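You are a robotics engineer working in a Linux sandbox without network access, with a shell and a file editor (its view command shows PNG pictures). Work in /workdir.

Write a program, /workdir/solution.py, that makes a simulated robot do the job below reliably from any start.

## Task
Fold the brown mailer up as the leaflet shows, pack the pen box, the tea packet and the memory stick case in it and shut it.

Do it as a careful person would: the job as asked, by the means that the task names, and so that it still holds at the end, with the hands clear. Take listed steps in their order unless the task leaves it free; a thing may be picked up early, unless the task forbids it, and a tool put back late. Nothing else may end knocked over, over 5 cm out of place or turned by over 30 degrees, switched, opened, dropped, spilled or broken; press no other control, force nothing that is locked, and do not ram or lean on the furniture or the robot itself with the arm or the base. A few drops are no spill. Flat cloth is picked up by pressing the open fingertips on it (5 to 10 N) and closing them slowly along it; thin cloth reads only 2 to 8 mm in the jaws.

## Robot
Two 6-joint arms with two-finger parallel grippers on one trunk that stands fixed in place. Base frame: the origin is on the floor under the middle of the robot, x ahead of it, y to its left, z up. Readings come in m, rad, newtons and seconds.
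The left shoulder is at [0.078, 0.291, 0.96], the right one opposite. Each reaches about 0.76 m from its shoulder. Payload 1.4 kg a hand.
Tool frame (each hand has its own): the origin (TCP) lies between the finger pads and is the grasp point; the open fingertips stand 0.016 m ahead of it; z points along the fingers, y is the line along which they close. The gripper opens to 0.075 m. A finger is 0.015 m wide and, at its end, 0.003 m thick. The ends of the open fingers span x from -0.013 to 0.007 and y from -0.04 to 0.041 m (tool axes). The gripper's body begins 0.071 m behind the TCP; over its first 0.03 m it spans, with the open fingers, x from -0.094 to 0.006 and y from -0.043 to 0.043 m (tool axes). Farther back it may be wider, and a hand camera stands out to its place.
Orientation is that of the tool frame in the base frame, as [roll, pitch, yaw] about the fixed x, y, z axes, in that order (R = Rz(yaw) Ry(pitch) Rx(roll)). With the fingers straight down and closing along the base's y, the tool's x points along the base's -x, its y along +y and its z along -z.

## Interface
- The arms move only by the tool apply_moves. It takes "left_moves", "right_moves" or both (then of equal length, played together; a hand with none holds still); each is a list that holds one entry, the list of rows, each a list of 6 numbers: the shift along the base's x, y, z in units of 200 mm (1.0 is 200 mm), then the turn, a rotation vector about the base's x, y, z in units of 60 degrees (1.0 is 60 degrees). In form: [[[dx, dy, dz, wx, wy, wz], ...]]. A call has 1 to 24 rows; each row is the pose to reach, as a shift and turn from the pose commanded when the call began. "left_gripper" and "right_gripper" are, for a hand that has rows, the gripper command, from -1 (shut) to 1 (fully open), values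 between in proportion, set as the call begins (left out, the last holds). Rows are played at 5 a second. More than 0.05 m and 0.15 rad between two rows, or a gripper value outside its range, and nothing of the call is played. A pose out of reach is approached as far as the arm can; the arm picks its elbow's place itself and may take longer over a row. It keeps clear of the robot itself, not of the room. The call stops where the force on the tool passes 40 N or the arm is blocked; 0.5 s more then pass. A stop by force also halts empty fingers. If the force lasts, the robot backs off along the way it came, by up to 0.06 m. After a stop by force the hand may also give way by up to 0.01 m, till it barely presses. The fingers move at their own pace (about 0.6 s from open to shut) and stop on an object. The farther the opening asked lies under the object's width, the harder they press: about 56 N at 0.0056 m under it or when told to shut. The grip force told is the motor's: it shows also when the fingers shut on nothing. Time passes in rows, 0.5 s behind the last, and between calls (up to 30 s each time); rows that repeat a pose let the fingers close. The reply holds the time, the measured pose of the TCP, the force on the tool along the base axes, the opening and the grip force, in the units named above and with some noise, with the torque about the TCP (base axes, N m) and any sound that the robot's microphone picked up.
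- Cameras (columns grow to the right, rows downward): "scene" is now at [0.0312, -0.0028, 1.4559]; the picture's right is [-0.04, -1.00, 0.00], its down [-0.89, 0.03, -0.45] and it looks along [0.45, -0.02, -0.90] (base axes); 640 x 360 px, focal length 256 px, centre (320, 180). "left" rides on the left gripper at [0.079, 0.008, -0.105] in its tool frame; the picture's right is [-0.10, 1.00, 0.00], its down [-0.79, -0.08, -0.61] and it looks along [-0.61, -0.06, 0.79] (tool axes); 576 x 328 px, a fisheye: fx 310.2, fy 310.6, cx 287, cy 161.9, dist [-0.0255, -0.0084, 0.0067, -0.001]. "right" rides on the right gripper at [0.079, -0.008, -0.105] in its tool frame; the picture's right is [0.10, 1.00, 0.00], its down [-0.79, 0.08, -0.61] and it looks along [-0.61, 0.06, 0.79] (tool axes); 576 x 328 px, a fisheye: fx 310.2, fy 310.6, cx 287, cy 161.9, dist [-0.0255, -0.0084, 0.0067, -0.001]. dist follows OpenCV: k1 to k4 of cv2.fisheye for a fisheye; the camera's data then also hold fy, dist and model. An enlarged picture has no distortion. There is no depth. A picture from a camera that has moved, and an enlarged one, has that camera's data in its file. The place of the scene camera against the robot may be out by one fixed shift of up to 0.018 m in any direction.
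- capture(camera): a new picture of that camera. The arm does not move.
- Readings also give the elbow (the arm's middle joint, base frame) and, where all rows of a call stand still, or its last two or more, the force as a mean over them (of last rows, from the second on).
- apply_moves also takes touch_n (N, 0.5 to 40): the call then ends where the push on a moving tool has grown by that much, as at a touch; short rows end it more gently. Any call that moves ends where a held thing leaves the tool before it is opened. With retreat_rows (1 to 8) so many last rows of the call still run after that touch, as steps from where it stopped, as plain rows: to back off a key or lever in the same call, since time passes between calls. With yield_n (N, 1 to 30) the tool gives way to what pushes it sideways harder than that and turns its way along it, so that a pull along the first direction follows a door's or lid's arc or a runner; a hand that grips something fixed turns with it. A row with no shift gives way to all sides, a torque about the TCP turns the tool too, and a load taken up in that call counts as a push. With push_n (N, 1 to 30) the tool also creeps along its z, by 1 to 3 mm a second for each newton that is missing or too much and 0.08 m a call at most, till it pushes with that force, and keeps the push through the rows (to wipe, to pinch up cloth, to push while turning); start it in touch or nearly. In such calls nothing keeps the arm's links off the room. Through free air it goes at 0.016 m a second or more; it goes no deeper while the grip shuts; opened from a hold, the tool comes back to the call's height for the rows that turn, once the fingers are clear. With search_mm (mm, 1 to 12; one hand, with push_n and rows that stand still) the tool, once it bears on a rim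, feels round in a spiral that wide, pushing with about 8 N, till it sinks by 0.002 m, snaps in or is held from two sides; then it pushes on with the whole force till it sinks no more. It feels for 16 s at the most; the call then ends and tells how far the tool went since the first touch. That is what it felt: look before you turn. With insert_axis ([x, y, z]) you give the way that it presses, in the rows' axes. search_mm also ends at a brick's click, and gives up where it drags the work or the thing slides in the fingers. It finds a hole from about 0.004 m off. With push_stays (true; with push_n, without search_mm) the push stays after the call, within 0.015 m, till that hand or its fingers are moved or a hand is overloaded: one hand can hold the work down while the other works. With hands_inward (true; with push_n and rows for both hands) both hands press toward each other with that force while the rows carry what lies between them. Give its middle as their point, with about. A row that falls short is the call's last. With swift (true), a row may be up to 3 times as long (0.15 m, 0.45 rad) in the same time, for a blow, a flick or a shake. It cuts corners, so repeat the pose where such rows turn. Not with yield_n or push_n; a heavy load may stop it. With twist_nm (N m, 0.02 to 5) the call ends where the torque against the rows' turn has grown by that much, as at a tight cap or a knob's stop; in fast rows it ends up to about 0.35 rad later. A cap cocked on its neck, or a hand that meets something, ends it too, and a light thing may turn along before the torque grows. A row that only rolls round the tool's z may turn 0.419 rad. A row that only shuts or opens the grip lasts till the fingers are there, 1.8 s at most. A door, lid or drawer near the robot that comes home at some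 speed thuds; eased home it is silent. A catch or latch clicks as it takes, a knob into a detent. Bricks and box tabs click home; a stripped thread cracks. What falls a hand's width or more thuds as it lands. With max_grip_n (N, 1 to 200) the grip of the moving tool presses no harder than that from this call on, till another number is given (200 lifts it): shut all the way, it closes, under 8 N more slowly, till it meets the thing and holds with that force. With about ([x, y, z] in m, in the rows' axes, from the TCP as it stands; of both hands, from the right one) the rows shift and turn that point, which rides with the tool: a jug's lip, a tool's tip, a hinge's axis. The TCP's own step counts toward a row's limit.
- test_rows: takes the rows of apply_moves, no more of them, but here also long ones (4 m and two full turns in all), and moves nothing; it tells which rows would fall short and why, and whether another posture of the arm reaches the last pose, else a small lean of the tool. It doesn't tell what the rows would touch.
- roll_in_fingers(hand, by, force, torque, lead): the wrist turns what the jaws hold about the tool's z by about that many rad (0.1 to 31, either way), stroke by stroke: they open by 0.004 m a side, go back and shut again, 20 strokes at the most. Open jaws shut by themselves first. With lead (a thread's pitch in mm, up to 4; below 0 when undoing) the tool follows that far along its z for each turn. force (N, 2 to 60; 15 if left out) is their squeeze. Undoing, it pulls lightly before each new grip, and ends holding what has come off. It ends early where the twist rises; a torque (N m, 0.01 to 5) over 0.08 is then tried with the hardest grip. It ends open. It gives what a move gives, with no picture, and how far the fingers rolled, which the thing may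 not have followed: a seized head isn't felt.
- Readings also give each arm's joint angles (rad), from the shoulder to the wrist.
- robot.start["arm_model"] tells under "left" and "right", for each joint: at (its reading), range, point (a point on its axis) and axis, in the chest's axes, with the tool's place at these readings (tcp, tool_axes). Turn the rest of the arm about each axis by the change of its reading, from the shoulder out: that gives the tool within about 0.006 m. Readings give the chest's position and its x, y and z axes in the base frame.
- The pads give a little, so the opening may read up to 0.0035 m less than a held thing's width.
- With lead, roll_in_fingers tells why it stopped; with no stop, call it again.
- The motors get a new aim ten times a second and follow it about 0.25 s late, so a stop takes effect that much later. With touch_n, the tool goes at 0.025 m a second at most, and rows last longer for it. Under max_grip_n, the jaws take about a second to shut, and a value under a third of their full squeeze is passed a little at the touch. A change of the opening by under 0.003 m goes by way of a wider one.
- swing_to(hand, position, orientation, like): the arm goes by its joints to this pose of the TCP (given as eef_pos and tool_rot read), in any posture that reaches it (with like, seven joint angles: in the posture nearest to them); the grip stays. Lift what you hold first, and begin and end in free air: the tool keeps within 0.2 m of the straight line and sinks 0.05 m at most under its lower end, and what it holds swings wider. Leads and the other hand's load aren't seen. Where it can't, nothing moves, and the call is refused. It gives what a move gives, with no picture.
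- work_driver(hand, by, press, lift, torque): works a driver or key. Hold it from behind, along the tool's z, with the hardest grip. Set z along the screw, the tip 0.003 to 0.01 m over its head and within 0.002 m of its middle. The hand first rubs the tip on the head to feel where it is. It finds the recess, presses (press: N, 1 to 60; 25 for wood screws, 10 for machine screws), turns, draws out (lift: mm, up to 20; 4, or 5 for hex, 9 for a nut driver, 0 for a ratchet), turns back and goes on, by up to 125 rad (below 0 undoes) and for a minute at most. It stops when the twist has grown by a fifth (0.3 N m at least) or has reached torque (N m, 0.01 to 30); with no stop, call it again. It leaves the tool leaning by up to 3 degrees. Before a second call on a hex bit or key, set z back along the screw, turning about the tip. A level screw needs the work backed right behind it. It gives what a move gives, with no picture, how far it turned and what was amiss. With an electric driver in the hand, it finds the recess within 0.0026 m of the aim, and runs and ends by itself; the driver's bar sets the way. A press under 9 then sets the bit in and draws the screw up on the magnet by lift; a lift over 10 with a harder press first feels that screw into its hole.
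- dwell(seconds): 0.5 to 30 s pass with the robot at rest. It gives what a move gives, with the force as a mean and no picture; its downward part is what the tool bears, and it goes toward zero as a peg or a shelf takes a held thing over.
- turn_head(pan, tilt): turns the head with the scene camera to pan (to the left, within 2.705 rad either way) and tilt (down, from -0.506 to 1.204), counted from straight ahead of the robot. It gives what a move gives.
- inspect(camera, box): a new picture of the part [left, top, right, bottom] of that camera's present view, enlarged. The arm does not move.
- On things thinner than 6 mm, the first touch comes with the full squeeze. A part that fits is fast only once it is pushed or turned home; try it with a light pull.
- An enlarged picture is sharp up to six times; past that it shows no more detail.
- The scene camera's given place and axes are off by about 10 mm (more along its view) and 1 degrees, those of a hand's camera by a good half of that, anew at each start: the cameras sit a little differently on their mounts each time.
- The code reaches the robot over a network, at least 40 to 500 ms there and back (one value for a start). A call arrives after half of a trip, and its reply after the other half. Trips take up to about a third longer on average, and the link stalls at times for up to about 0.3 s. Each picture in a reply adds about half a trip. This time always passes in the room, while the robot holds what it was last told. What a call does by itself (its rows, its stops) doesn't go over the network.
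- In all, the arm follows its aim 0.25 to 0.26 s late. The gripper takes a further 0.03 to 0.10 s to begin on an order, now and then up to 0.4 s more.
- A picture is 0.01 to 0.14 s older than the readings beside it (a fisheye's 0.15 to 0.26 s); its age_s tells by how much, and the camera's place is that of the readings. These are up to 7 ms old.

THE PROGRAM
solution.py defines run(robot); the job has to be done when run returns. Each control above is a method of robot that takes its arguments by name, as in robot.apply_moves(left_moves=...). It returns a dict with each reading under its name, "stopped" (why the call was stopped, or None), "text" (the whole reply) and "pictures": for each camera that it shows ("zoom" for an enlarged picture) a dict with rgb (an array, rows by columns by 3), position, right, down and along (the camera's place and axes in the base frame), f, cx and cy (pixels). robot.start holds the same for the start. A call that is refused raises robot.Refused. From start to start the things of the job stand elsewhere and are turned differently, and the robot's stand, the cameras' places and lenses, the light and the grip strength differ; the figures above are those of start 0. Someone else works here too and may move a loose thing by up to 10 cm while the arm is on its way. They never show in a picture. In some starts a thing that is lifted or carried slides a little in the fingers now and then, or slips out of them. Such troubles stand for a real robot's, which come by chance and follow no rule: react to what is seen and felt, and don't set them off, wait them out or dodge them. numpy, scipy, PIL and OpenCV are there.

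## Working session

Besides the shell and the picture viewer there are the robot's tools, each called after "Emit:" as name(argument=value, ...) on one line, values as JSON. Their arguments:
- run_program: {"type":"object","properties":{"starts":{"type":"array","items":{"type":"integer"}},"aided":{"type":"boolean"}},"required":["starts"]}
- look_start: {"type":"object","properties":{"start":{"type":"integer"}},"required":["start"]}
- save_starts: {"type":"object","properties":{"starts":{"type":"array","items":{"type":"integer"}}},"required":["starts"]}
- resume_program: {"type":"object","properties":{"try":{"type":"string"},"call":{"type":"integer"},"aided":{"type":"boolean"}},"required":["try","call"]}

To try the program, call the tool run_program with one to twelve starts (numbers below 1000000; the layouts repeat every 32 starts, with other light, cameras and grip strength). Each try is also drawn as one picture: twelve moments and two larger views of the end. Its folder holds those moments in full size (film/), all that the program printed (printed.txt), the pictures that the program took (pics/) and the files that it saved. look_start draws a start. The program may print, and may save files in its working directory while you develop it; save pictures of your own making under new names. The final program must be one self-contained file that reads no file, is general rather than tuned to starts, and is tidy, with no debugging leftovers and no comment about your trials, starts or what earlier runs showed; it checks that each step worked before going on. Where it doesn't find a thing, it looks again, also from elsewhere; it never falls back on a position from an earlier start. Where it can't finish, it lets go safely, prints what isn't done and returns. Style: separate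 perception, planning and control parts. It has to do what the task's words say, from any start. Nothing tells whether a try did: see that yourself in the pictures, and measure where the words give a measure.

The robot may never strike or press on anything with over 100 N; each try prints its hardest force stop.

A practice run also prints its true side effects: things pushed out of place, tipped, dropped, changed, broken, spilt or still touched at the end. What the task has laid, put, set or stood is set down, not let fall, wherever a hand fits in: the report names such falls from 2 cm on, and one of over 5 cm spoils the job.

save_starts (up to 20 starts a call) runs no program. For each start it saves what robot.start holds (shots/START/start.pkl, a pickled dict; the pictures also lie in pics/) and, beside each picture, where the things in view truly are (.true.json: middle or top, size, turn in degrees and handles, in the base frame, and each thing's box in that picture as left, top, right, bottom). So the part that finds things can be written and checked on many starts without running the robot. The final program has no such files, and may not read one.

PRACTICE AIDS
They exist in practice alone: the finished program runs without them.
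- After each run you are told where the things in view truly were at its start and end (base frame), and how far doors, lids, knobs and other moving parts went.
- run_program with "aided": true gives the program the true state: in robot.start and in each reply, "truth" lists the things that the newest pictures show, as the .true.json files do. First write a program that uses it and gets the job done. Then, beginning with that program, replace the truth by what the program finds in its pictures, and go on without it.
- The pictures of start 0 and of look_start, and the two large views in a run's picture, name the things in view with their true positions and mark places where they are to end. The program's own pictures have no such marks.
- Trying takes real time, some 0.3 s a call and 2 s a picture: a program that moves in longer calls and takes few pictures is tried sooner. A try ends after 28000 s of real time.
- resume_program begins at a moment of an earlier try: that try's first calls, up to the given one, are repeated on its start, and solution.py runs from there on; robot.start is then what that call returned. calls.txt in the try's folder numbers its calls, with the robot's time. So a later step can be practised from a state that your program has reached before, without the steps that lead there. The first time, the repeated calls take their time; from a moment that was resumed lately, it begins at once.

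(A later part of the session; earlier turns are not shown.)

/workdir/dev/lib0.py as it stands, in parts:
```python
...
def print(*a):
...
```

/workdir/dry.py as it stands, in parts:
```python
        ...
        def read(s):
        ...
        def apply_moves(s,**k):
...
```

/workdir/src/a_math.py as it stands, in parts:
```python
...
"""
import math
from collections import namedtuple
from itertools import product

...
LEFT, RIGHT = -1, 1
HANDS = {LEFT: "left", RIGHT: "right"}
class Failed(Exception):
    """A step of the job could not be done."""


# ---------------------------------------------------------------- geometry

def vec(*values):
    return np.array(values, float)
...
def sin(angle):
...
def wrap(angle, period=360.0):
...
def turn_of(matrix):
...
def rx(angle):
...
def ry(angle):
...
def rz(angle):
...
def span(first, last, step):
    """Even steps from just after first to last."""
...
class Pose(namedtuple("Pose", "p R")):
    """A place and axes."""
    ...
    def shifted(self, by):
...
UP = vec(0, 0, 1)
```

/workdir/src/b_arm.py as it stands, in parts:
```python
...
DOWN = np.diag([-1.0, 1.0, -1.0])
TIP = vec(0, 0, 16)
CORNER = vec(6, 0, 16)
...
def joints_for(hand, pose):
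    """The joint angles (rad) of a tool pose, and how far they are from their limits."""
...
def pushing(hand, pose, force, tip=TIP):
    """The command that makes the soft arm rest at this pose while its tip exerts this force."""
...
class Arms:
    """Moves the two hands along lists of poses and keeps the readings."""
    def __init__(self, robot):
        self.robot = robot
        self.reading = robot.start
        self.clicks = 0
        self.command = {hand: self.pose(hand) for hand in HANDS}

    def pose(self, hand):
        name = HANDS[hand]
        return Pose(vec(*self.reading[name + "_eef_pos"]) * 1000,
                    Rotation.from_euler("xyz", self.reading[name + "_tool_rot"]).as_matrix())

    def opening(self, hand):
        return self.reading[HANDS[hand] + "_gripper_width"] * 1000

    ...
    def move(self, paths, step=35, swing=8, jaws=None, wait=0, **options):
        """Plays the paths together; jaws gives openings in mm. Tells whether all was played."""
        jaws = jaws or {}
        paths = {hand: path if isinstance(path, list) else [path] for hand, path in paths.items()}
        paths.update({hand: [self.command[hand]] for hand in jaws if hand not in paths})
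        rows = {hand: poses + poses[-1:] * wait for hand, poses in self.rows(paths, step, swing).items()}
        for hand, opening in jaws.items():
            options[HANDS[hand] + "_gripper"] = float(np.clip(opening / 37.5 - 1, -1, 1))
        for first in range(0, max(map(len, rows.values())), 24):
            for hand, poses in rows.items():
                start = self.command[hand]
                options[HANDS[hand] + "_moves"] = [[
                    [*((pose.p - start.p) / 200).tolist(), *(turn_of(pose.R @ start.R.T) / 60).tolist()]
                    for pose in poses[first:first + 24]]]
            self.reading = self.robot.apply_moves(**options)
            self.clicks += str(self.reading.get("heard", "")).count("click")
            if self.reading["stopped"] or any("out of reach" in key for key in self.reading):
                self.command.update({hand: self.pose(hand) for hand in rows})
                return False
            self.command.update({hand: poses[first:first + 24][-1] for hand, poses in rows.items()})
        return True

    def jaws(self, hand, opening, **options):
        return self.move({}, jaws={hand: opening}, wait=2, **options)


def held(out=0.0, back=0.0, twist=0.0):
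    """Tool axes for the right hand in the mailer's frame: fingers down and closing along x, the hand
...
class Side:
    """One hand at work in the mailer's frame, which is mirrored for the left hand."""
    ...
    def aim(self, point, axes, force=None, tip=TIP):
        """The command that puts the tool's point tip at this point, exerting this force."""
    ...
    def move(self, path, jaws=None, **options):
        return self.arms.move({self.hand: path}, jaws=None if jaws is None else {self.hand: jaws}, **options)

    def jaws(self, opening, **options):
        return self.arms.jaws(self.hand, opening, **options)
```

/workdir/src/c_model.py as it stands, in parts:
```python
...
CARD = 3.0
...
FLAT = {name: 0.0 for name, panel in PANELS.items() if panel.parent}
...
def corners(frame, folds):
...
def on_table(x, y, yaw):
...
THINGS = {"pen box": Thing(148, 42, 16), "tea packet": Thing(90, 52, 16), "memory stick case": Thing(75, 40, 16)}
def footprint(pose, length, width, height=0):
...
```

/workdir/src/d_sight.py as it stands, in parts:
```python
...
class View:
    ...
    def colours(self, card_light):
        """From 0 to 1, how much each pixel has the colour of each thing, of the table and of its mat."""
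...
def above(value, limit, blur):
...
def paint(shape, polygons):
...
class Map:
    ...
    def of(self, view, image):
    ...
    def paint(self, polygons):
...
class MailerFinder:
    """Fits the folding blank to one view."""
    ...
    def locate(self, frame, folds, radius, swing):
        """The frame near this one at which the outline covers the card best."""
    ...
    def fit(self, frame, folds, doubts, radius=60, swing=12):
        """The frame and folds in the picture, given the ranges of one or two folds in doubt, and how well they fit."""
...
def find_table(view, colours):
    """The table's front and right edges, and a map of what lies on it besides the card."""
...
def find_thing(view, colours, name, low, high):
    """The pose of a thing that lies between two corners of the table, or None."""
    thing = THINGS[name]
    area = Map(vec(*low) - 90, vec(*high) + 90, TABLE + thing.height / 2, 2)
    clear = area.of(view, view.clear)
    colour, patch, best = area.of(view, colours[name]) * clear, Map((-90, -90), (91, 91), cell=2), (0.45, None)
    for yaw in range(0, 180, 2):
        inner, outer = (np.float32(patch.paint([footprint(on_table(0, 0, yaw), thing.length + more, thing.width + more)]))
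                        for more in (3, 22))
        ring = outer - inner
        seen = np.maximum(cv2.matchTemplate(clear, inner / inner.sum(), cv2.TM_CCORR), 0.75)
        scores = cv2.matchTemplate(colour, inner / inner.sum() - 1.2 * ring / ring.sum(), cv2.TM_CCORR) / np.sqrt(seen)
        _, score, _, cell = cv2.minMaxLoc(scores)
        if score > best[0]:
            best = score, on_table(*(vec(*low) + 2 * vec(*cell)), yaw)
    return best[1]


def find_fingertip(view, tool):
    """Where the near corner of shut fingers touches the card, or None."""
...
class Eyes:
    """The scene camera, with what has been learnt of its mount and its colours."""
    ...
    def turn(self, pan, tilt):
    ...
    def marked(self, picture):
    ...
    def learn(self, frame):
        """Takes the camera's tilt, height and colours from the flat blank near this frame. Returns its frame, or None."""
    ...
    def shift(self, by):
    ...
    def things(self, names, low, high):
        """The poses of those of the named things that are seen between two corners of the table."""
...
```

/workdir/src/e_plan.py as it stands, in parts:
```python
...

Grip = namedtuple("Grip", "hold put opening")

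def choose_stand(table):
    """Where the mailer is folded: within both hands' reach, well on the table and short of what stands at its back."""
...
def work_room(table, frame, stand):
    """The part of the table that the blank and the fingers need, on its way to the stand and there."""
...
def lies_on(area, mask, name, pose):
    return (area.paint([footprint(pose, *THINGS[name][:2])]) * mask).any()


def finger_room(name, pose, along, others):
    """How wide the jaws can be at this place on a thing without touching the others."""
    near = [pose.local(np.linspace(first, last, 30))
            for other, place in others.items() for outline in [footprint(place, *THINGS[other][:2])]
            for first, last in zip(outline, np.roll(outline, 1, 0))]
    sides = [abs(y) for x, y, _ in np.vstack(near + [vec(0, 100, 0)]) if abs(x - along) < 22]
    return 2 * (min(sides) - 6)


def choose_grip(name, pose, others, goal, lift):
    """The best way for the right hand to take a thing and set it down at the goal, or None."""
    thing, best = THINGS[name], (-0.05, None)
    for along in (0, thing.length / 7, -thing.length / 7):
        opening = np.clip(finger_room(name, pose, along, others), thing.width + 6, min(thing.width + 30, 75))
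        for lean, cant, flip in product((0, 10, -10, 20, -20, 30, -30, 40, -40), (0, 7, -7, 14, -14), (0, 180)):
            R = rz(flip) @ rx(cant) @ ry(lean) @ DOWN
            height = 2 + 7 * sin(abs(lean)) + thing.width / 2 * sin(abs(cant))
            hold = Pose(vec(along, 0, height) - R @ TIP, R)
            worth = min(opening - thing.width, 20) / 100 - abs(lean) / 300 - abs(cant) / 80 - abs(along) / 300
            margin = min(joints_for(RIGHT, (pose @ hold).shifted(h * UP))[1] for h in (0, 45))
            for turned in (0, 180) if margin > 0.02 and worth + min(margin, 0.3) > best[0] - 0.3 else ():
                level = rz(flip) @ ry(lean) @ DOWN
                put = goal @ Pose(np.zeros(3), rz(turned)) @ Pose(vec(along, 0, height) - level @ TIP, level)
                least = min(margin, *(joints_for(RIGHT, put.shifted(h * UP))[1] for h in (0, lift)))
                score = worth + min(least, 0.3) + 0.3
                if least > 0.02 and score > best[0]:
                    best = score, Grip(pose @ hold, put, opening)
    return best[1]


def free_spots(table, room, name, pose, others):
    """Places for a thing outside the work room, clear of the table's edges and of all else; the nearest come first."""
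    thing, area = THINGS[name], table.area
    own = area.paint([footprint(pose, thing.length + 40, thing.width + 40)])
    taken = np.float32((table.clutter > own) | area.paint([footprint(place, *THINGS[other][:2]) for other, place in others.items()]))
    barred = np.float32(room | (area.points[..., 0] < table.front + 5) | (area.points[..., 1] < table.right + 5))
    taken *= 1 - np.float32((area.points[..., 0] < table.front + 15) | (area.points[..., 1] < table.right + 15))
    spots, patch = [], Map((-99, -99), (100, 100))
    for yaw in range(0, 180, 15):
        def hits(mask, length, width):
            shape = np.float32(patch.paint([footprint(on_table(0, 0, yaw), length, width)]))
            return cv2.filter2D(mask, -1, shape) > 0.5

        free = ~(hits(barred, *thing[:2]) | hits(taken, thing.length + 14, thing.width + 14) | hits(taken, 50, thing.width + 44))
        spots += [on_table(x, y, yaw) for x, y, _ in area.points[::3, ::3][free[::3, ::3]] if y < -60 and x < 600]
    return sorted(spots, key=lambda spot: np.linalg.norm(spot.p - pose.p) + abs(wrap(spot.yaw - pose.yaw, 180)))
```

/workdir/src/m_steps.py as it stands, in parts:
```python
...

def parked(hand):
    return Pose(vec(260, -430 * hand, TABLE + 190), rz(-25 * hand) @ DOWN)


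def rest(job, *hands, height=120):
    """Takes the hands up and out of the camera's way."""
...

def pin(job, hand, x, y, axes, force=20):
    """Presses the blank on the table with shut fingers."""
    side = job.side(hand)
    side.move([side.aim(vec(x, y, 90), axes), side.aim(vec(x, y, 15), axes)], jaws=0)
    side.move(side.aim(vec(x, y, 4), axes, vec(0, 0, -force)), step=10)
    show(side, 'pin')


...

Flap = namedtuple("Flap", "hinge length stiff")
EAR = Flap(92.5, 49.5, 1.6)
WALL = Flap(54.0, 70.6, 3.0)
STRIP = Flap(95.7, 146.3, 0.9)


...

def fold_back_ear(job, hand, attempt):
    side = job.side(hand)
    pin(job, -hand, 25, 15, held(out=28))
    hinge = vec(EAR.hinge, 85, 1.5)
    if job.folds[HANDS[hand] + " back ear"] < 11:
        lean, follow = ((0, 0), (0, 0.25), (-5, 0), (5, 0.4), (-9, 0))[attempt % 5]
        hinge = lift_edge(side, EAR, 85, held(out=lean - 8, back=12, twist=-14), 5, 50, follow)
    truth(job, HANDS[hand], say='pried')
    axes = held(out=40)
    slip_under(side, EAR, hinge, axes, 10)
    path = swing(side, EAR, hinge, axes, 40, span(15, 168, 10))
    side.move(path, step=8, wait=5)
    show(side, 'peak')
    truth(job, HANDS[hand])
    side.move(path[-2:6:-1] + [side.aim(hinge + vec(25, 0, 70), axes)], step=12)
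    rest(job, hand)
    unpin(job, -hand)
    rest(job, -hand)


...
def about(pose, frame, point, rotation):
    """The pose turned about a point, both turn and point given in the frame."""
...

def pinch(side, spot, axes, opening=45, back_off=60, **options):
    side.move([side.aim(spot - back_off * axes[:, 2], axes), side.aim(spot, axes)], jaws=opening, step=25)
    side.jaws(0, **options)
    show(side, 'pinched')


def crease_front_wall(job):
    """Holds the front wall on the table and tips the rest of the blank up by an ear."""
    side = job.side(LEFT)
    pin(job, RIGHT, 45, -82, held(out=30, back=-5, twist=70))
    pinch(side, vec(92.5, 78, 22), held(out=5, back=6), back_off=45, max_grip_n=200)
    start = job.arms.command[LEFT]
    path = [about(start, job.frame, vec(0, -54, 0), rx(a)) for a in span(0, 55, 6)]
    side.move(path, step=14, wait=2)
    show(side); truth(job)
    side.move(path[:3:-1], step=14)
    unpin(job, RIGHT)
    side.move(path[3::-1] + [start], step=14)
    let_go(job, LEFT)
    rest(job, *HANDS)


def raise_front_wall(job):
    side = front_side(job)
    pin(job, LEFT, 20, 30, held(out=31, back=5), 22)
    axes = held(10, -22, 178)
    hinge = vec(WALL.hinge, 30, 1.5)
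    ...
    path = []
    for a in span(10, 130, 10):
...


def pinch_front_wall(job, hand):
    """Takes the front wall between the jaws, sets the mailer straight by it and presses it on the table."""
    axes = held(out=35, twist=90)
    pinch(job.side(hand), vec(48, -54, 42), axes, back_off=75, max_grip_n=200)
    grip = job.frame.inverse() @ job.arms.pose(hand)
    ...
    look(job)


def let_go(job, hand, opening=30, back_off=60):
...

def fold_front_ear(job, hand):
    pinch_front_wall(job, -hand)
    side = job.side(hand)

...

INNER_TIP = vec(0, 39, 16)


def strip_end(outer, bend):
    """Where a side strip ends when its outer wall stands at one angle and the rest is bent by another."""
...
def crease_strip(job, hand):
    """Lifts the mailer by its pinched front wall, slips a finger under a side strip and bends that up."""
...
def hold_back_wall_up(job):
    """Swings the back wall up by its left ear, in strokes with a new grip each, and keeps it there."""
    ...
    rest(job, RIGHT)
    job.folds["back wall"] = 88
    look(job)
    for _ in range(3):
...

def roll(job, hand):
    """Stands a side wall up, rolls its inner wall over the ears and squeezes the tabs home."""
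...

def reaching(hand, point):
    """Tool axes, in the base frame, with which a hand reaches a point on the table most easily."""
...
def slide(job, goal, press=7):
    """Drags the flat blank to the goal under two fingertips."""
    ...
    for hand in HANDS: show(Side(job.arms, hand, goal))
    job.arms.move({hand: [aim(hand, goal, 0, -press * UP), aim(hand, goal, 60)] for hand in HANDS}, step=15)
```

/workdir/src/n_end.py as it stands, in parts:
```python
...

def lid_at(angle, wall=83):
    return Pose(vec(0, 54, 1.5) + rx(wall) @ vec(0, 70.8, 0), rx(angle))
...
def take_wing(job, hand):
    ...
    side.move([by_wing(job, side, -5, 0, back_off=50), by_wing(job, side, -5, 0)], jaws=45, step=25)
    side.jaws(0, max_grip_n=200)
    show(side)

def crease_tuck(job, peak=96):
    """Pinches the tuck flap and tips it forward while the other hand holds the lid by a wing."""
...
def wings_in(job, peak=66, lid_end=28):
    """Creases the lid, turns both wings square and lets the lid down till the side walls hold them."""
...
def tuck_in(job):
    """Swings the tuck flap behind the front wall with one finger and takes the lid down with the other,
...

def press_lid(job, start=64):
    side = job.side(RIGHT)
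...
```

```bash
cd /workdir && python3 - <<'E'
import re
s=open('src/a_math.py').read()
s=s.replace('''    """A step of the job could not be done."""
''','''    """A step of the job could not be done."""


class Hitch(Failed):
    """One go at a step went wrong; the step may be tried again."""
''')
open('src/a_math.py','w').write(s)

s=open('src/b_arm.py').read()
s=s.replace('''        self.clicks = 0
''','''        self.clicks = 0
        self.carrying = False
        self.offset = {hand: np.zeros(3) for hand in HANDS}
''').replace('''_eef_pos"]) * 1000,''','''_eef_pos"]) * 1000 + self.offset[hand],''')
s=s.replace('''    def opening(self, hand):''','''    def correct(self, hand, by):
        """Takes it that the hand is really this far from where it was thought to be."""
        self.offset[hand] = self.offset[hand] + by
        self.command[hand] = self.command[hand].shifted(by)

    def opening(self, hand):''')
a=s.index('        for first in range(0, max(map(len, rows.values())), 24)'); b=s.index('    def jaws(self, hand, opening')
s=s[:a]+'''        while any(rows.values()):
            for hand, poses in rows.items():
                start = self.command[hand]
                options[HANDS[hand] + "_moves"] = [[
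                    [*((pose.p - start.p) / 200).tolist(), *(turn_of(pose.R @ start.R.T) / 60).tolist()]
                    for pose in poses[:24]]]
            self.reading = self.robot.apply_moves(**options)
            self.clicks += str(self.reading.get("heard", "")).count("click")
            stop = self.reading["stopped"]
            if stop or any("out of reach" in key for key in self.reading):
                self.command.update({hand: self.pose(hand) for hand in rows})
                if stop and (self.carrying or "left the tool" not in stop):
                    raise Hitch(stop)
                played = int(re.search(r"row (\\d+)", self.reading["text"][self.reading["text"].find("stopped"):]).group(1)) if stop else 24
                rows = self.rows({hand: poses[played:] for hand, poses in rows.items()}, step, swing)
            else:
                self.command.update({hand: poses[:24][-1] for hand, poses in rows.items()})
                rows = {hand: poses[24:] for hand, poses in rows.items()}

'''+s[b:]
s=s.replace('jaws gives openings in mm. Tells whether all was played."""','jaws gives openings in mm."""')
s=s.replace("return self.move({}, jaws=","self.move({}, jaws=").replace("return self.arms.move({self.hand","self.arms.move({self.hand").replace("return self.arms.jaws(","self.arms.jaws(")
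open('src/b_arm.py','w').write(s)

s=open('src/d_sight.py').read()
s=s.replace("TABLE + thing.height / 2, 2)","TABLE + 0.75 * thing.height, 2)")
open('src/d_sight.py','w').write(s)

s=open('src/e_plan.py').read()
a=s.index('def choose_grip'); b=s.index('def free_spots')
s=s[:a]+'''def choose_grip(name, pose, others, goal, lift):
    """The best way for the right hand to take a thing and set it down at the goal, or None.
    The hand leans only toward its camera, where its fingers are slim."""
    thing, best = THINGS[name], (-np.inf, None)

    def margin(tool, height):
        return min(joints_for(RIGHT, tool.shifted(h * UP))[1] for h in (0, height))

    for flip, along in product((0, 180), (0, thing.length / 7)):
        place = pose @ Pose(np.zeros(3), rz(flip))
        opening = np.clip(finger_room(place, -along, others), thing.width + 6, min(thing.width + 30, 75))
        for lean, cant, turned in product((0, 10, 20, 30, 38), (0, 7, -7, 14, -14), (0, 180)):
            tip, R = vec(-along, 0, 2 + 7 * sin(lean) + thing.width / 2 * sin(abs(cant))), ry(-lean) @ DOWN
            hold = place @ Pose(tip - rx(cant) @ R @ TIP, rx(cant) @ R)
            put = goal @ Pose(np.zeros(3), rz(turned)) @ Pose(tip - R @ TIP, R)
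            least = min(margin(hold, HOVER), margin(put, lift), 0.3)
            score = least + min(opening - thing.width, 20) / 100 - lean / 300 - abs(cant) / 80 - along / 300
            if least > 0.02 and score > best[0]:
                best = score, Grip(hold, put, opening)
    return best[1]


'''+s[b:]
s=s.replace('def finger_room(name, pose, along, others)','def finger_room(pose, along, others)').replace('Grip = namedtuple','HOVER = 45\nGrip = namedtuple')
s=s.replace('''    return (area.paint([footprint(pose, *THINGS[name][:2])]) * mask).any()''','''    """Whether a thing reaches more than a little way into a part of the table."""
    return (area.paint([footprint(pose, THINGS[name].length - 14, THINGS[name].width - 14)]) * mask).any()''')
open('src/e_plan.py','w').write(s)

# ---- steps: drop the development calls
def clean(s):
    s=re.sub(r'\n *for hand in HANDS: show\(.*','',s)
    return re.sub(r'\n *(show|truth|log)\(.*','',s)
s=clean(open('src/m_steps.py').read())
a=s.index('def parked')
s='''

# ---------------------------------------------------------------- control: what the steps share

class Job:
    """The robot, and what is known of the table, the mailer and the things."""

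    def __init__(self, robot):
        self.arms = Arms(robot)
        self.eyes = Eyes(robot, self.arms)
        self.table = self.frame = self.stand = None
        self.folds = dict(FLAT)
        self.things = {}
        self.packed = []
        self.attempt = 0

    def side(self, hand):
        return Side(self.arms, hand, self.frame)


def look(job, expected=(), doubts=()):
    """Finds the mailer anew. Some folds may be expected to have changed, and up to two be in doubt within a range."""
    folds, doubts = {**job.folds, **dict(expected)}, dict(doubts)
    for margin, radius, swing in ((16, 60, 12), (60, 180, 45)):
        view = job.eyes.view(np.vstack([corners(job.frame, folds), corners(job.frame, job.folds)]), margin)
        frame, found, share = MailerFinder(view).fit(job.frame, folds, doubts, radius, swing)
        if share > 0.7:
            job.frame, job.folds = frame, found
            return
    raise Hitch("the mailer does not look as it should")


'''+s[a:]
s=s.replace('''def pin(job, hand, x''','''def withdraw(job):
    """Lets go of whatever is held and backs both hands away along their fingers."""
    arms = job.arms
    arms.carrying = False
    arms.move({hand: arms.pose(hand) for hand in HANDS}, step=10)
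    arms.move({}, jaws={hand: min(arms.opening(hand) + 12, 75) for hand in HANDS}, wait=3, max_grip_n=200)
    arms.move({hand: arms.pose(hand).shifted(10 * UP - 50 * arms.pose(hand).R[:, 2]) for hand in HANDS}, step=12)
    rest(job, *HANDS, height=170)


def pin(job, hand, x''')
s=s.replace('''Flap = namedtuple("Flap"''','''# ---------------------------------------------------------------- control: folding the tray

Flap = namedtuple("Flap"''').replace('STRIP = Flap(95.7, 146.3, 0.9)\n','').replace('INNER_TIP = vec(0, 39, 16)\n\n\n','')
s=s.replace("def fold_back_ear(job, hand, attempt):\n",'def fold_back_ear(job, hand):\n    """Lifts a back ear by its edge, slips a finger under it and folds it right over, so that it stays standing."""\n').replace("[attempt % 5]","[job.attempt % 5]")
s=s.replace('''def pinch(side, spot, axes, opening=45, back_off=60, **options):
    side.move([side.aim(spot - back_off * axes[:, 2], axes), side.aim(spot, axes)], jaws=opening, step=25)
    side.jaws(0, **options)
''','''def shut_on_card(side):
    side.jaws(0, max_grip_n=200)
    if not 0.8 < side.arms.opening(side.hand) < 8:
        raise Hitch("the jaws missed the card")


def pinch(side, spot, axes, opening=45, back_off=60):
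    side.move([side.aim(spot - back_off * axes[:, 2], axes), side.aim(spot, axes)], jaws=opening, step=25)
    shut_on_card(side)
''').replace(", back_off=45, max_grip_n=200)",", back_off=45)").replace(", back_off=75, max_grip_n=200)",", back_off=75)")
s=s.replace('''def raise_front_wall(job):
''','''def raise_front_wall(job):
    """Slips a finger under the creased front wall and folds it far over, so that it springs back to upright."""
''').replace('''def fold_front_ear(job, hand):
''','''def fold_front_ear(job, hand):
    """Sweeps a front ear round to the inside while the other hand holds the front wall."""
''')
a=s.index('    job.folds["back wall"] = 88\n'); b=s.index('def roll(')
s=s[:a]+'''    for _ in range(4):
        look(job, {"back wall": 88}, {"back wall": (64, 100)})
        error = 88.5 - job.folds["back wall"]
        if error < 1.5:
            return
        if error > 15:
            break
        job.arms.move({LEFT: about(job.arms.command[LEFT], job.frame, vec(0, 54, 0), rx(error))}, step=10)
    raise Hitch("the back wall is not up")


'''+s[b:]
a=s.index('def reaching'); tail=s[a:]; s=s[:a].rstrip('\n')+'\n'
open('src/m_steps.py','w').write(s)

e=clean(open('src/n_end.py').read())
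e='''

# ---------------------------------------------------------------- control: shutting the lid

'''+e[e.index('def lid_at'):]
e=e.replace('''    side.jaws(0, max_grip_n=200)
''','''    shut_on_card(side)
''')
e=e[:e.index('def press_lid')]+'''def press_lid(job):
    """Presses the lid down at its side, where the side wall stops the finger once the lid is level."""
    side = job.side(RIGHT)
    start = job.folds["lid"] + job.folds["back wall"] - 90

    def press(lid, force=0, lift=0):
        point = lid_at(lid).of(vec(np.interp(lid, [75, 88], [72, 86]), 3 + lift, 84))
        return side.aim(point, held(out=4, back=10, twist=90), -force * UP)

    side.move([press(start, 0, 55), press(start, 0, 15)], jaws=0, step=20)
    side.move([press(t, np.interp(t, [60, 80, 90], [3, 4, 6])) for t in span(min(start, 85), 90, 5)], step=6, wait=3)
    side.move([press(90, 0, 5), press(90, 0, 60)], step=10)
    rest(job, RIGHT)
'''
open('src/n_end.py','w').write(e)

open('src/o_things.py','w').write('''

# ---------------------------------------------------------------- control: moving the blank and the things

'''+tail.rstrip('\n').replace('''    job.arms.move({hand: [aim(hand, goal, 0, -press * UP), aim(hand, goal, 60)] for hand in HANDS}, step=15)''','''    job.arms.move({hand: [aim(hand, goal, 0, -press * UP), aim(hand, goal, 60)] for hand in HANDS}, step=15)
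    job.frame = goal
    rest(job, *HANDS)''')+'''


def match_fingertips(job, aims):
    """Touches the blank lightly and, from where the fingertips are seen, brings camera and hands to agree."""
    arms = job.arms
    arms.move({hand: [aim.shifted(100 * UP), aim.shifted(20 * UP)] for hand, aim in aims.items()}, jaws=dict.fromkeys(aims, 0))
    arms.move({hand: pushing(hand, aim.shifted(-3 * UP), -3 * UP) for hand, aim in aims.items()}, step=6, wait=2)
    view = job.eyes.view([aim.of(TIP) for aim in aims.values()], 36)
    tools = {hand: arms.pose(hand) for hand in aims}
    tips = {hand: find_fingertip(view, tool) for hand, tool in tools.items()}
    arms.move({hand: aim.shifted(30 * UP) for hand, aim in aims.items()}, step=12)
    rest(job, *aims)
    before = job.frame
    look(job)
    if any(tip is None for tip in tips.values()) or np.linalg.norm(job.frame.p - before.p) > 15:
        raise Hitch("the fingertips were not seen on the blank")
    errors = {hand: (tips[hand] - tool.of(CORNER)) * (1, 1, 0) for hand, tool in tools.items()}
    common = np.mean(list(errors.values()), 0)
    job.eyes.shift(-common)
    job.frame = job.frame.shifted(-common)
    for hand, error in errors.items():
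        arms.correct(hand, np.clip(error - common, -6, 6))


def find_things(job):
    """Looks for the things that are not yet packed, if need be with the right arm elsewhere."""
    names = [name for name in THINGS if name not in job.packed]
    job.things = {}
    for aside in (None, vec(-60, -70, 60), vec(150, -170, 90), vec(0, 330, 120)):
        if aside is not None:
            job.arms.move({RIGHT: parked(RIGHT).shifted(aside)})
        missing = [name for name in names if name not in job.things]
        job.things.update(job.eyes.things(missing, (job.table.front, job.table.right), (730, 130)))
        if len(job.things) == len(names):
            return
    raise Failed("not found: " + ", ".join(name for name in names if name not in job.things))


def others_than(job, name):
    return {other: pose for other, pose in job.things.items() if other != name}


def take(job, name, goal, lift):
    """Takes a thing up from the table, after a last look at it from close above. Returns the grip."""
    arms, thing = job.arms, THINGS[name]
    for _ in range(3):
        pose = job.things[name]
        grip = choose_grip(name, pose, others_than(job, name), goal, lift)
        if not grip:
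            raise Hitch(f"the {name} is out of reach")
        arms.move({RIGHT: [grip.hold.shifted(90 * UP), grip.hold.shifted(HOVER * UP)]}, jaws={RIGHT: grip.opening})
        seen = job.eyes.things([name], pose.p[:2] - 120, pose.p[:2] + 120).get(name)
        if not seen or (np.linalg.norm(seen.p - pose.p) < 10 and abs(wrap(seen.yaw - pose.yaw, 180)) < 10):
            break
        job.things[name] = seen
    arms.move({RIGHT: [grip.hold, pushing(RIGHT, grip.hold, -1 * UP)]}, step=9, wait=1)
    if arms.pose(RIGHT).p[2] - grip.hold.p[2] > 8:
        raise Hitch(f"a finger came down on top of the {name}")
    arms.move({RIGHT: grip.hold}, jaws={RIGHT: 0}, wait=2, max_grip_n=35)
    if abs(arms.opening(RIGHT) - thing.width) > 7:
        raise Hitch(f"the jaws missed the {name}")
    arms.carrying = True
    arms.move({RIGHT: grip.hold.shifted(HOVER * UP)}, step=15)
    return grip


def set_down(job, name, grip):
    arms = job.arms
    arms.move({RIGHT: [grip.put.shifted(12 * UP), pushing(RIGHT, grip.put, -2.5 * UP)]}, step=10, wait=1)
    if abs(arms.opening(RIGHT) - THINGS[name].width) > 7:
        raise Hitch(f"the {name} slipped out")
    arms.carrying = False
    arms.move({RIGHT: arms.pose(RIGHT)}, jaws={RIGHT: arms.opening(RIGHT) + 6}, wait=2, max_grip_n=200)


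def put_aside(job, name, room):
    """Moves a thing out of the work room."""
    pose, others = job.things[name], others_than(job, name)
    spots = (spot for spot in free_spots(job.table, room, name, pose, others)[:200:8] if choose_grip(name, pose, others, spot, HOVER))
    spot = next(spots, None)
    if not spot:
        raise Failed(f"there is no room to put the {name} aside")
    grip = take(job, name, spot, HOVER)
    job.arms.move({RIGHT: grip.put.shifted(HOVER * UP)}, step=25)
    set_down(job, name, grip)
    job.arms.move({RIGHT: grip.put.shifted(30 * UP)}, step=12)
    rest(job, RIGHT)


def put_in(job, name):
    """Lays a thing in the middle of the tray, on those that are already there."""
    floor = CARD + sum(THINGS[packed].height for packed in job.packed)
    lift = 105 - floor
    grip = take(job, name, job.frame.shifted(floor * UP), lift)
    way_in = [grip.put.shifted(job.frame.R @ vec(x, y, height))
              for x, y, height in ((235, -15, HOVER - floor), (215, -15, lift), (0, -15, lift), (0, 0, lift - 15))]
    job.arms.move({RIGHT: way_in}, step=28)
    set_down(job, name, grip)
    job.packed.append(name)
    job.arms.move({RIGHT: [grip.put.shifted(25 * UP), way_in[3]]}, step=14)
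    job.arms.move({RIGHT: way_in[2:0:-1]})
    rest(job, RIGHT)
''')

open('src/p_job.py','w').write('''

# ---------------------------------------------------------------- the job, stage by stage

def persist(job, goal, done, act, check=look, tries=3):
    """Acts and checks until a goal is met."""
    trouble = "it did not hold"
    for job.attempt in range(tries):
        if done():
            return
        try:
            act()
        except Hitch as hitch:
            trouble = hitch
            withdraw(job)
        check(job)
    if not done():
        raise Failed(f"{goal}: {trouble}")


def insist(job, goal, act, check=look, tries=3):
    """Acts until that goes through without a hitch."""
    done = []
    persist(job, goal, lambda: done, lambda: done.append(act()), check, tries)


def bend(job, name, least, act, expected, tries=3):
    """Acts until a crease is seen to keep at least this angle."""
    persist(job, f"folding the {name}", lambda: job.folds[name] >= least, act,
            lambda job: look(job, {name: expected}, {name: (min(job.folds[name], 0) - 10, expected + 34)}), tries)


def off_stand(job, distance, angle):
    return np.linalg.norm(job.frame.p - job.stand.p) > distance or abs(wrap(job.frame.yaw - job.stand.yaw)) > angle


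def survey(job):
    """Finds the blank, the table and the things, and matches the camera to the right hand."""
    rest(job, *HANDS, height=200)
    for pan, tilt in ((0.08, 1.1), (0.35, 1.0), (-0.25, 1.0), (0.08, 0.85)):
        view = job.eyes.turn(pan, tilt)
        job.frame = job.eyes.learn(MailerFinder(view).locate(on_table(420, 100, -90), FLAT, 330, 180))
        if job.frame:
            break
    else:
        raise Failed("the flat mailer was not found")

    def touch_strip():
        point = job.frame.of(vec(150, 0, CARD))
        axes = reaching(RIGHT, point)
        match_fingertips(job, {RIGHT: Pose(point - axes @ TIP, axes)})

    insist(job, "matching the camera to the hand", touch_strip, lambda job: None)
    view = job.eyes.marked(job.eyes.whole)
    job.table = find_table(view, view.colours(job.eyes.card_light))
    if not job.table:
        raise Failed("the table's edges were not found")
    job.stand = choose_stand(job.table)
    find_things(job)


def make_room(job):
    room = work_room(job.table, job.frame, job.stand)

    def in_the_way():
        return [name for name, pose in job.things.items() if lies_on(job.table.area, room, name, pose)]

    persist(job, "clearing the table", lambda: not in_the_way(),
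            lambda: put_aside(job, in_the_way()[job.attempt // 3 % len(in_the_way())], room), find_things, tries=8)


def place_blank(job):
    look(job)
    persist(job, "placing the blank", lambda: not off_stand(job, 20, 6), lambda: slide(job, job.stand), tries=4)
    job.frame = job.eyes.learn(job.frame) or job.frame
    insist(job, "matching the camera to the hands",
           lambda: match_fingertips(job, {hand: job.side(hand).aim(vec(48, 15, CARD), held(out=28)) for hand in HANDS}),
           lambda job: None)
    persist(job, "placing the blank", lambda: not off_stand(job, 9, 3), lambda: slide(job, job.stand), tries=4)


def fold_back_ears(job):
    for hand in (RIGHT, LEFT):
        bend(job, HANDS[hand] + " back ear", 75, lambda: fold_back_ear(job, hand), 90, tries=6)


def fold_front_wall(job):
    bend(job, "front wall", 14, lambda: crease_front_wall(job), 22)
    job.folds.update({name + " front ear": -39 for name in HANDS.values()})
    bend(job, "front wall", 82, lambda: raise_front_wall(job), 90)


def fold_front_ears(job):
    for hand in (RIGHT, LEFT):
        bend(job, HANDS[hand] + " front ear", 78, lambda: fold_front_ear(job, hand), 92)


def crease_side(job, hand):
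    def act():
        pinch_front_wall(job, -hand)
        crease_strip(job, hand)
        if hand == RIGHT:
            let_go(job, LEFT)
            rest(job, LEFT)

    bend(job, HANDS[hand] + " outer wall", 30, act, 46)


def roll_side(job, hand):
    """Rolls a side wall in while the other hand holds the mailer, and checks that it is locked."""
    name = HANDS[hand]
    before = job.arms.clicks
    roll(job, hand)
    let_go(job, -hand)
    rest(job, -hand)
    look(job, {f"{name} outer wall": 90, f"{name} wall top": 90, f"{name} inner wall": 90},
         {f"{name} outer wall": (40, 92), "back wall": (76, 92)})
    if job.arms.clicks == before or job.folds[name + " outer wall"] < 80:
        raise Failed(f"the {name} wall's tabs did not click home")
    job.folds.update({f"{name} {part}": 90 for part in ("outer wall", "front ear", "back ear")})


def crease_right_side(job):
    crease_side(job, RIGHT)


def fold_right_side(job):
    hold_back_wall_up(job)
    roll_side(job, RIGHT)


def fold_left_side(job):
    crease_side(job, LEFT)
    roll_side(job, LEFT)


def pack(job):
    def check(job):
        look(job)
        find_things(job)

    find_things(job)
    for name in THINGS:
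        persist(job, f"packing the {name}", lambda: name in job.packed, lambda: put_in(job, name), check, tries=5)


def bend_flaps(job):
    def straighten():
        pinch_front_wall(job, LEFT)
        let_go(job, LEFT)
        rest(job, LEFT)

    persist(job, "setting the tray straight", lambda: not off_stand(job, 20, 5), straighten)
    take_wing(job, LEFT)
    crease_tuck(job)
    take_wing(job, RIGHT)
    wings_in(job)
    job.frame = job.frame.shifted(job.frame.R @ vec(0, 15, 0))
    look(job, {"lid": 36, "tuck": 45, "left wing": 88, "right wing": 88}, {"lid": (12, 64), "tuck": (24, 68)})


def shut(job):
    doubts = {"lid": (28, 104), "tuck": (28, 104)}
    tuck_in(job)
    look(job, {"lid": 68, "tuck": 90}, doubts)
    persist(job, "shutting the lid", lambda: job.folds["lid"] + job.folds["back wall"] > 173, lambda: press_lid(job),
            lambda job: look(job, {"lid": 96, "tuck": 82}, doubts))


STAGES = [survey, make_room, place_blank, fold_back_ears, fold_front_wall, fold_front_ears, crease_right_side,
          fold_right_side, fold_left_side, pack, bend_flaps, shut]


def run(robot):
    job = Job(robot)
    for done, stage in enumerate(STAGES):
        try:
            stage(job)
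        except (Failed, robot.Refused) as failure:
            print(f"Stopped: {failure}. Not done:", ", ".join(rest.__name__.replace("_", " ") for rest in STAGES[done:]))
            withdraw(job)
            return
''')
s=open('src/a_math.py').read().replace("import math\n","import math\nimport re\n"); open('src/a_math.py','w').write(s)
E
grep -n 'stopped' runs/042_start9/calls.txt | head -3; python3 - <<'E'
import pickle,glob
for f in sorted(glob.glob('/workdir/runs/*/rec.pkl')):
    for n,name,r in pickle.load(open(f,'rb')):
        if r.get('stopped'): print(f[14:17],n,repr(r['stopped']))
E
```

```text
Traceback (most recent call last):
  File "<stdin>", line 3, in <module>
ValueError: not enough values to unpack (expected 3, got 2)
```

```bash
cd /workdir && python3 - <<'E'
import pickle,glob
for f in sorted(glob.glob('/workdir/runs/*/rec.pkl')):
    for e in pickle.load(open(f,'rb')):
        r=e[-1]
        if isinstance(r,dict) and r.get('stopped'): print(f[14:17],e[0],repr(r['stopped']),[k for k in r if 'stop' in k])
E
grep -h 'stopped' runs/0[0-3]*/printed.txt | grep -v '!!' | cut -c1-220 | head -3
```

```text
012 {'left': (array([0.47274167, 0.10440875, 0.74182189]), array([[-0.23310483,  0.95068679, -0.20458925],
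       [ 0.88005659,  0.11672966, -0.46029836],
       [-0.41371794, -0.28734789, -0.86386843]])), 'right': (array([0.31650115, 0.01379527, 0.73828728]), array([[ 0.24525082, -0.8511013 ,  0.46419673],
       [-0.94562841, -0.1045021 ,  0.3080036 ],
       [-0.21363273, -0.51449576, -0.8304548 ]]))} 'stopped in row 2 (right hand): the force on the tool passed its limit at 40 N (the readings are from after the stop); the commanded pose is now the measured one' ['stopped', 'stops so far', 'stopped in row 2 (right hand)']
012 {'left': (array([0.47274167, 0.10440875, 0.74182189]), array([[-0.23310483,  0.95068679, -0.20458925],
       [ 0.88005659,  0.11672966, -0.46029836],
       [-0.41371794, -0.28734789, -0.86386843]])), 'right': (array([0.30657569, 0.01257657, 0.73828728]), array([[ 0.24525082, -0.8511013 ,  0.46419673],
       [-0.94562841, -0.1045021 ,  0.3080036 ],
       [-0.21363273, -0.51449576, -0.8304548 ]]))} 'stopped in row 6 (right hand): the force on the tool passed its limit at 40 N (the readings are from after the stop); the commanded pose is now the measured one' ['stopped', 'stops so far', 'stopped in row 6 (right hand)']
012 {'left': (array([0.47274167, 0.10440875, 0.74182189]), array([[-0.23310483,  0.95068679, -0.20458925],
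       [ 0.88005659,  0.11672966, -0.46029836],
       [-0.41371794, -0.28734789, -0.86386843]])), 'right': (array([0.3378797 , 0.01675956, 0.7921979 ]), array([[ 0.26007899, -0.77504833,  0.57589843],
       [-0.94901923, -0.09516397,  0.3005101 ],
       [-0.17810507, -0.62469505, -0.76028592]]))} 'stopped in row 4 (right hand): the force on the tool passed its limit at 40 N (the readings are from after the stop); the commanded pose is now the measured one' ['stopped', 'stops so far', 'stopped in row 4 (right hand)']
012 {'left': (array([0.47274167, 0.10440875, 0.74182189]), array([[-0.23310483,  0.95068679, -0.20458925],
       [ 0.88005659,  0.11672966, -0.46029836],
       [-0.41371794, -0.28734789, -0.86386843]])), 'right': (array([0.30478846, 0.01269647, 0.73716457]), array([[ 0.26007899, -0.77504833,  0.57589843],
       [-0.94901923, -0.09516397,  0.3005101 ],
       [-0.17810507, -0.62469505, -0.76028592]]))} 'stopped in row 10 (right hand): the force on the tool passed its limit at 40 N (the readings are from after the stop); the commanded pose is now the measured one' ['stopped', 'stops so far', 'stopped in row 10 (right hand)']
012 {'left': (array([0.47274167, 0.10440875, 0.74182189]), array([[-0.23310483,  0.95068679, -0.20458925],
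       [ 0.88005659,  0.11672966, -0.46029836],
       [-0.41371794, -0.28734789, -0.86386843]])), 'right': (array([0.36235614, 0.01976489, 0.80416457]), array([[ 0.26007899, -0.77504833,  0.57589843],
       [-0.94901923, -0.09516397,  0.3005101 ],
       [-0.17810507, -0.62469505, -0.76028592]]))} 'stopped in row 4 (right hand): the force on the tool passed its limit at 40 N (the readings are from after the stop); the commanded pose is now the measured one' ['stopped', 'stops so far', 'stopped in row 4 (right hand)']
012 {'left': (array([0.47274167, 0.10440875, 0.74182189]), array([[-0.23310483,  0.95068679, -0.20458925],
       [ 0.88005659,  0.11672966, -0.46029836],
       [-0.41371794, -0.28734789, -0.86386843]])), 'right': (array([0.41201652, 0.02586242, 0.78682483]), array([[ 0.26007899, -0.77504833,  0.57589843],
       [-0.94901923, -0.09516397,  0.3005101 ],
       [-0.17810507, -0.62469505, -0.76028592]]))} 'stopped in row 21 (right hand): the force on the tool passed its limit at 40 N (the readings are from after the stop); the commanded pose is now the measured one' ['stopped', 'stops so far', 'stopped in row 21 (right hand)']
012 {'left': (array([0.47274167, 0.10440875, 0.74182189]), array([[-0.23310483,  0.95068679, -0.20458925],
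       [ 0.88005659,  0.11672966, -0.46029836],
       [-0.41371794, -0.28734789, -0.86386843]])), 'right': (array([0.35354453, 0.01868296, 0.8016381 ]), array([[ 0.26007899, -0.77504833,  0.57589843],
       [-0.94901923, -0.09516397,  0.3005101 ],
       [-0.17810507, -0.62469505, -0.76028592]]))} 'stopped in row 6 (right hand): the force on the tool passed its limit at 42 N (the readings are from after the stop); the commanded pose is now the measured one' ['stopped', 'stops so far', 'stopped in row 6 (right hand)']
012 {'left': (array([0.47274167, 0.10440875, 0.74182189]), array([[-0.23310483,  0.95068679, -0.20458925],
       [ 0.88005659,  0.11672966, -0.46029836],
       [-0.41371794, -0.28734789, -0.86386843]])), 'right': (array([0.41738668, 0.02652179, 0.77934655]), array([[ 0.26007899, -0.77504833,  0.57589843],
       [-0.94901923, -0.09516397,  0.3005101 ],
       [-0.17810507, -0.62469505, -0.76028592]]))} 'stopped in row 21 (right hand): the force on the tool passed its limit at 40 N (the readings are from after the stop); the commanded pose is now the measured one' ['stopped', 'stops so far', 'stopped in row 21 (right hand)']
012 {'left': (array([0.47274167, 0.10440875, 0.74182189]), array([[-0.23310483,  0.95068679, -0.20458925],
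       [ 0.88005659,  0.11672966, -0.46029836],
       [-0.41371794, -0.28734789, -0.86386843]])), 'right': (array([0.37605261, 0.02144661, 0.80498091]), array([[ 0.26007899, -0.77504833,  0.57589843],
       [-0.94901923, -0.09516397,  0.3005101 ],
       [-0.17810507, -0.62469505, -0.76028592]]))} 'stopped in row 5 (right hand): the force on the tool passed its limit at 40 N (the readings are from after the stop); the commanded pose is now the measured one' ['stopped', 'stops so far', 'stopped in row 5 (right hand)']
026 {'left': (array([0.31200806, 0.12643687, 0.69203436]), array([[-0.97326463, -0.22759148, -0.03095287],
       [-0.21069713,  0.93830914, -0.27419459],
       [ 0.09144771, -0.26034222, -0.96117597]])), 'right': (array([ 0.3475, -0.1869,  1.012 ]), array([[-9.99999417e-01,  4.12932652e-04, -9.97705976e-04],
       [ 4.07346195e-04,  9.99984276e-01,  5.59303131e-03],
       [ 9.99999833e-04,  5.59262164e-03, -9.99983861e-01]]))} 'stopped in row 13 (left hand): the force on the tool passed its limit at 42 N (the readings are from after the stop); the commanded pose is now the measured one' ['stopped', 'stops so far', 'stopped in row 13 (left hand)']
040 180 'stopped in row 5 (left hand): the force on the tool passed its limit at 55 N (the readings are from after the stop); the commanded pose is now the measured one' ['stopped', 'stops so far', 'stopped in row 5 (left hand)']
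040 182 'stopped in row 3 (left hand): the force on the tool passed its limit at 45 N (the readings are from after the stop); the commanded pose is now the measured one' ['stopped', 'stops so far', 'stopped in row 3 (left hand)']
042 210 'stopped in row 4 (right hand): the held thing left the tool; the commanded pose is now the measured one' ['stopped', 'stopped in row 4 (right hand)']
058 205 'stopped in row 18 (right hand): the force on the tool passed its limit at 40 N (the readings are from after the stop); the commanded pose is now the measured one' ['stopped', 'stops so far', 'stopped in row 18 (right hand)']
059 224 'stopped in row 4 (left hand): the force on the tool passed its limit at 40 N (the readings are from after the stop); the commanded pose is now the measured one' ['stopped', 'stops so far', 'stopped in row 4 (left hand)']
['stopped', 'text', 'clock', 'left_eef_pos', 'left_tool_rot', 'left_ft_force', 'left_wrist_torque', 'left_gripper_width', 'left_grasp_force', 'left_joint angles', 'left_elbow', 'right_eef_pos', 'right_tool_rot', 'right_f
['stopped', 'text', 'clock', 'left_eef_pos', 'left_tool_rot', 'left_ft_force', 'left_wrist_torque', 'left_gripper_width', 'left_grasp_force', 'left_joint angles', 'left_elbow', 'left hand out of reach, approached as far 
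```

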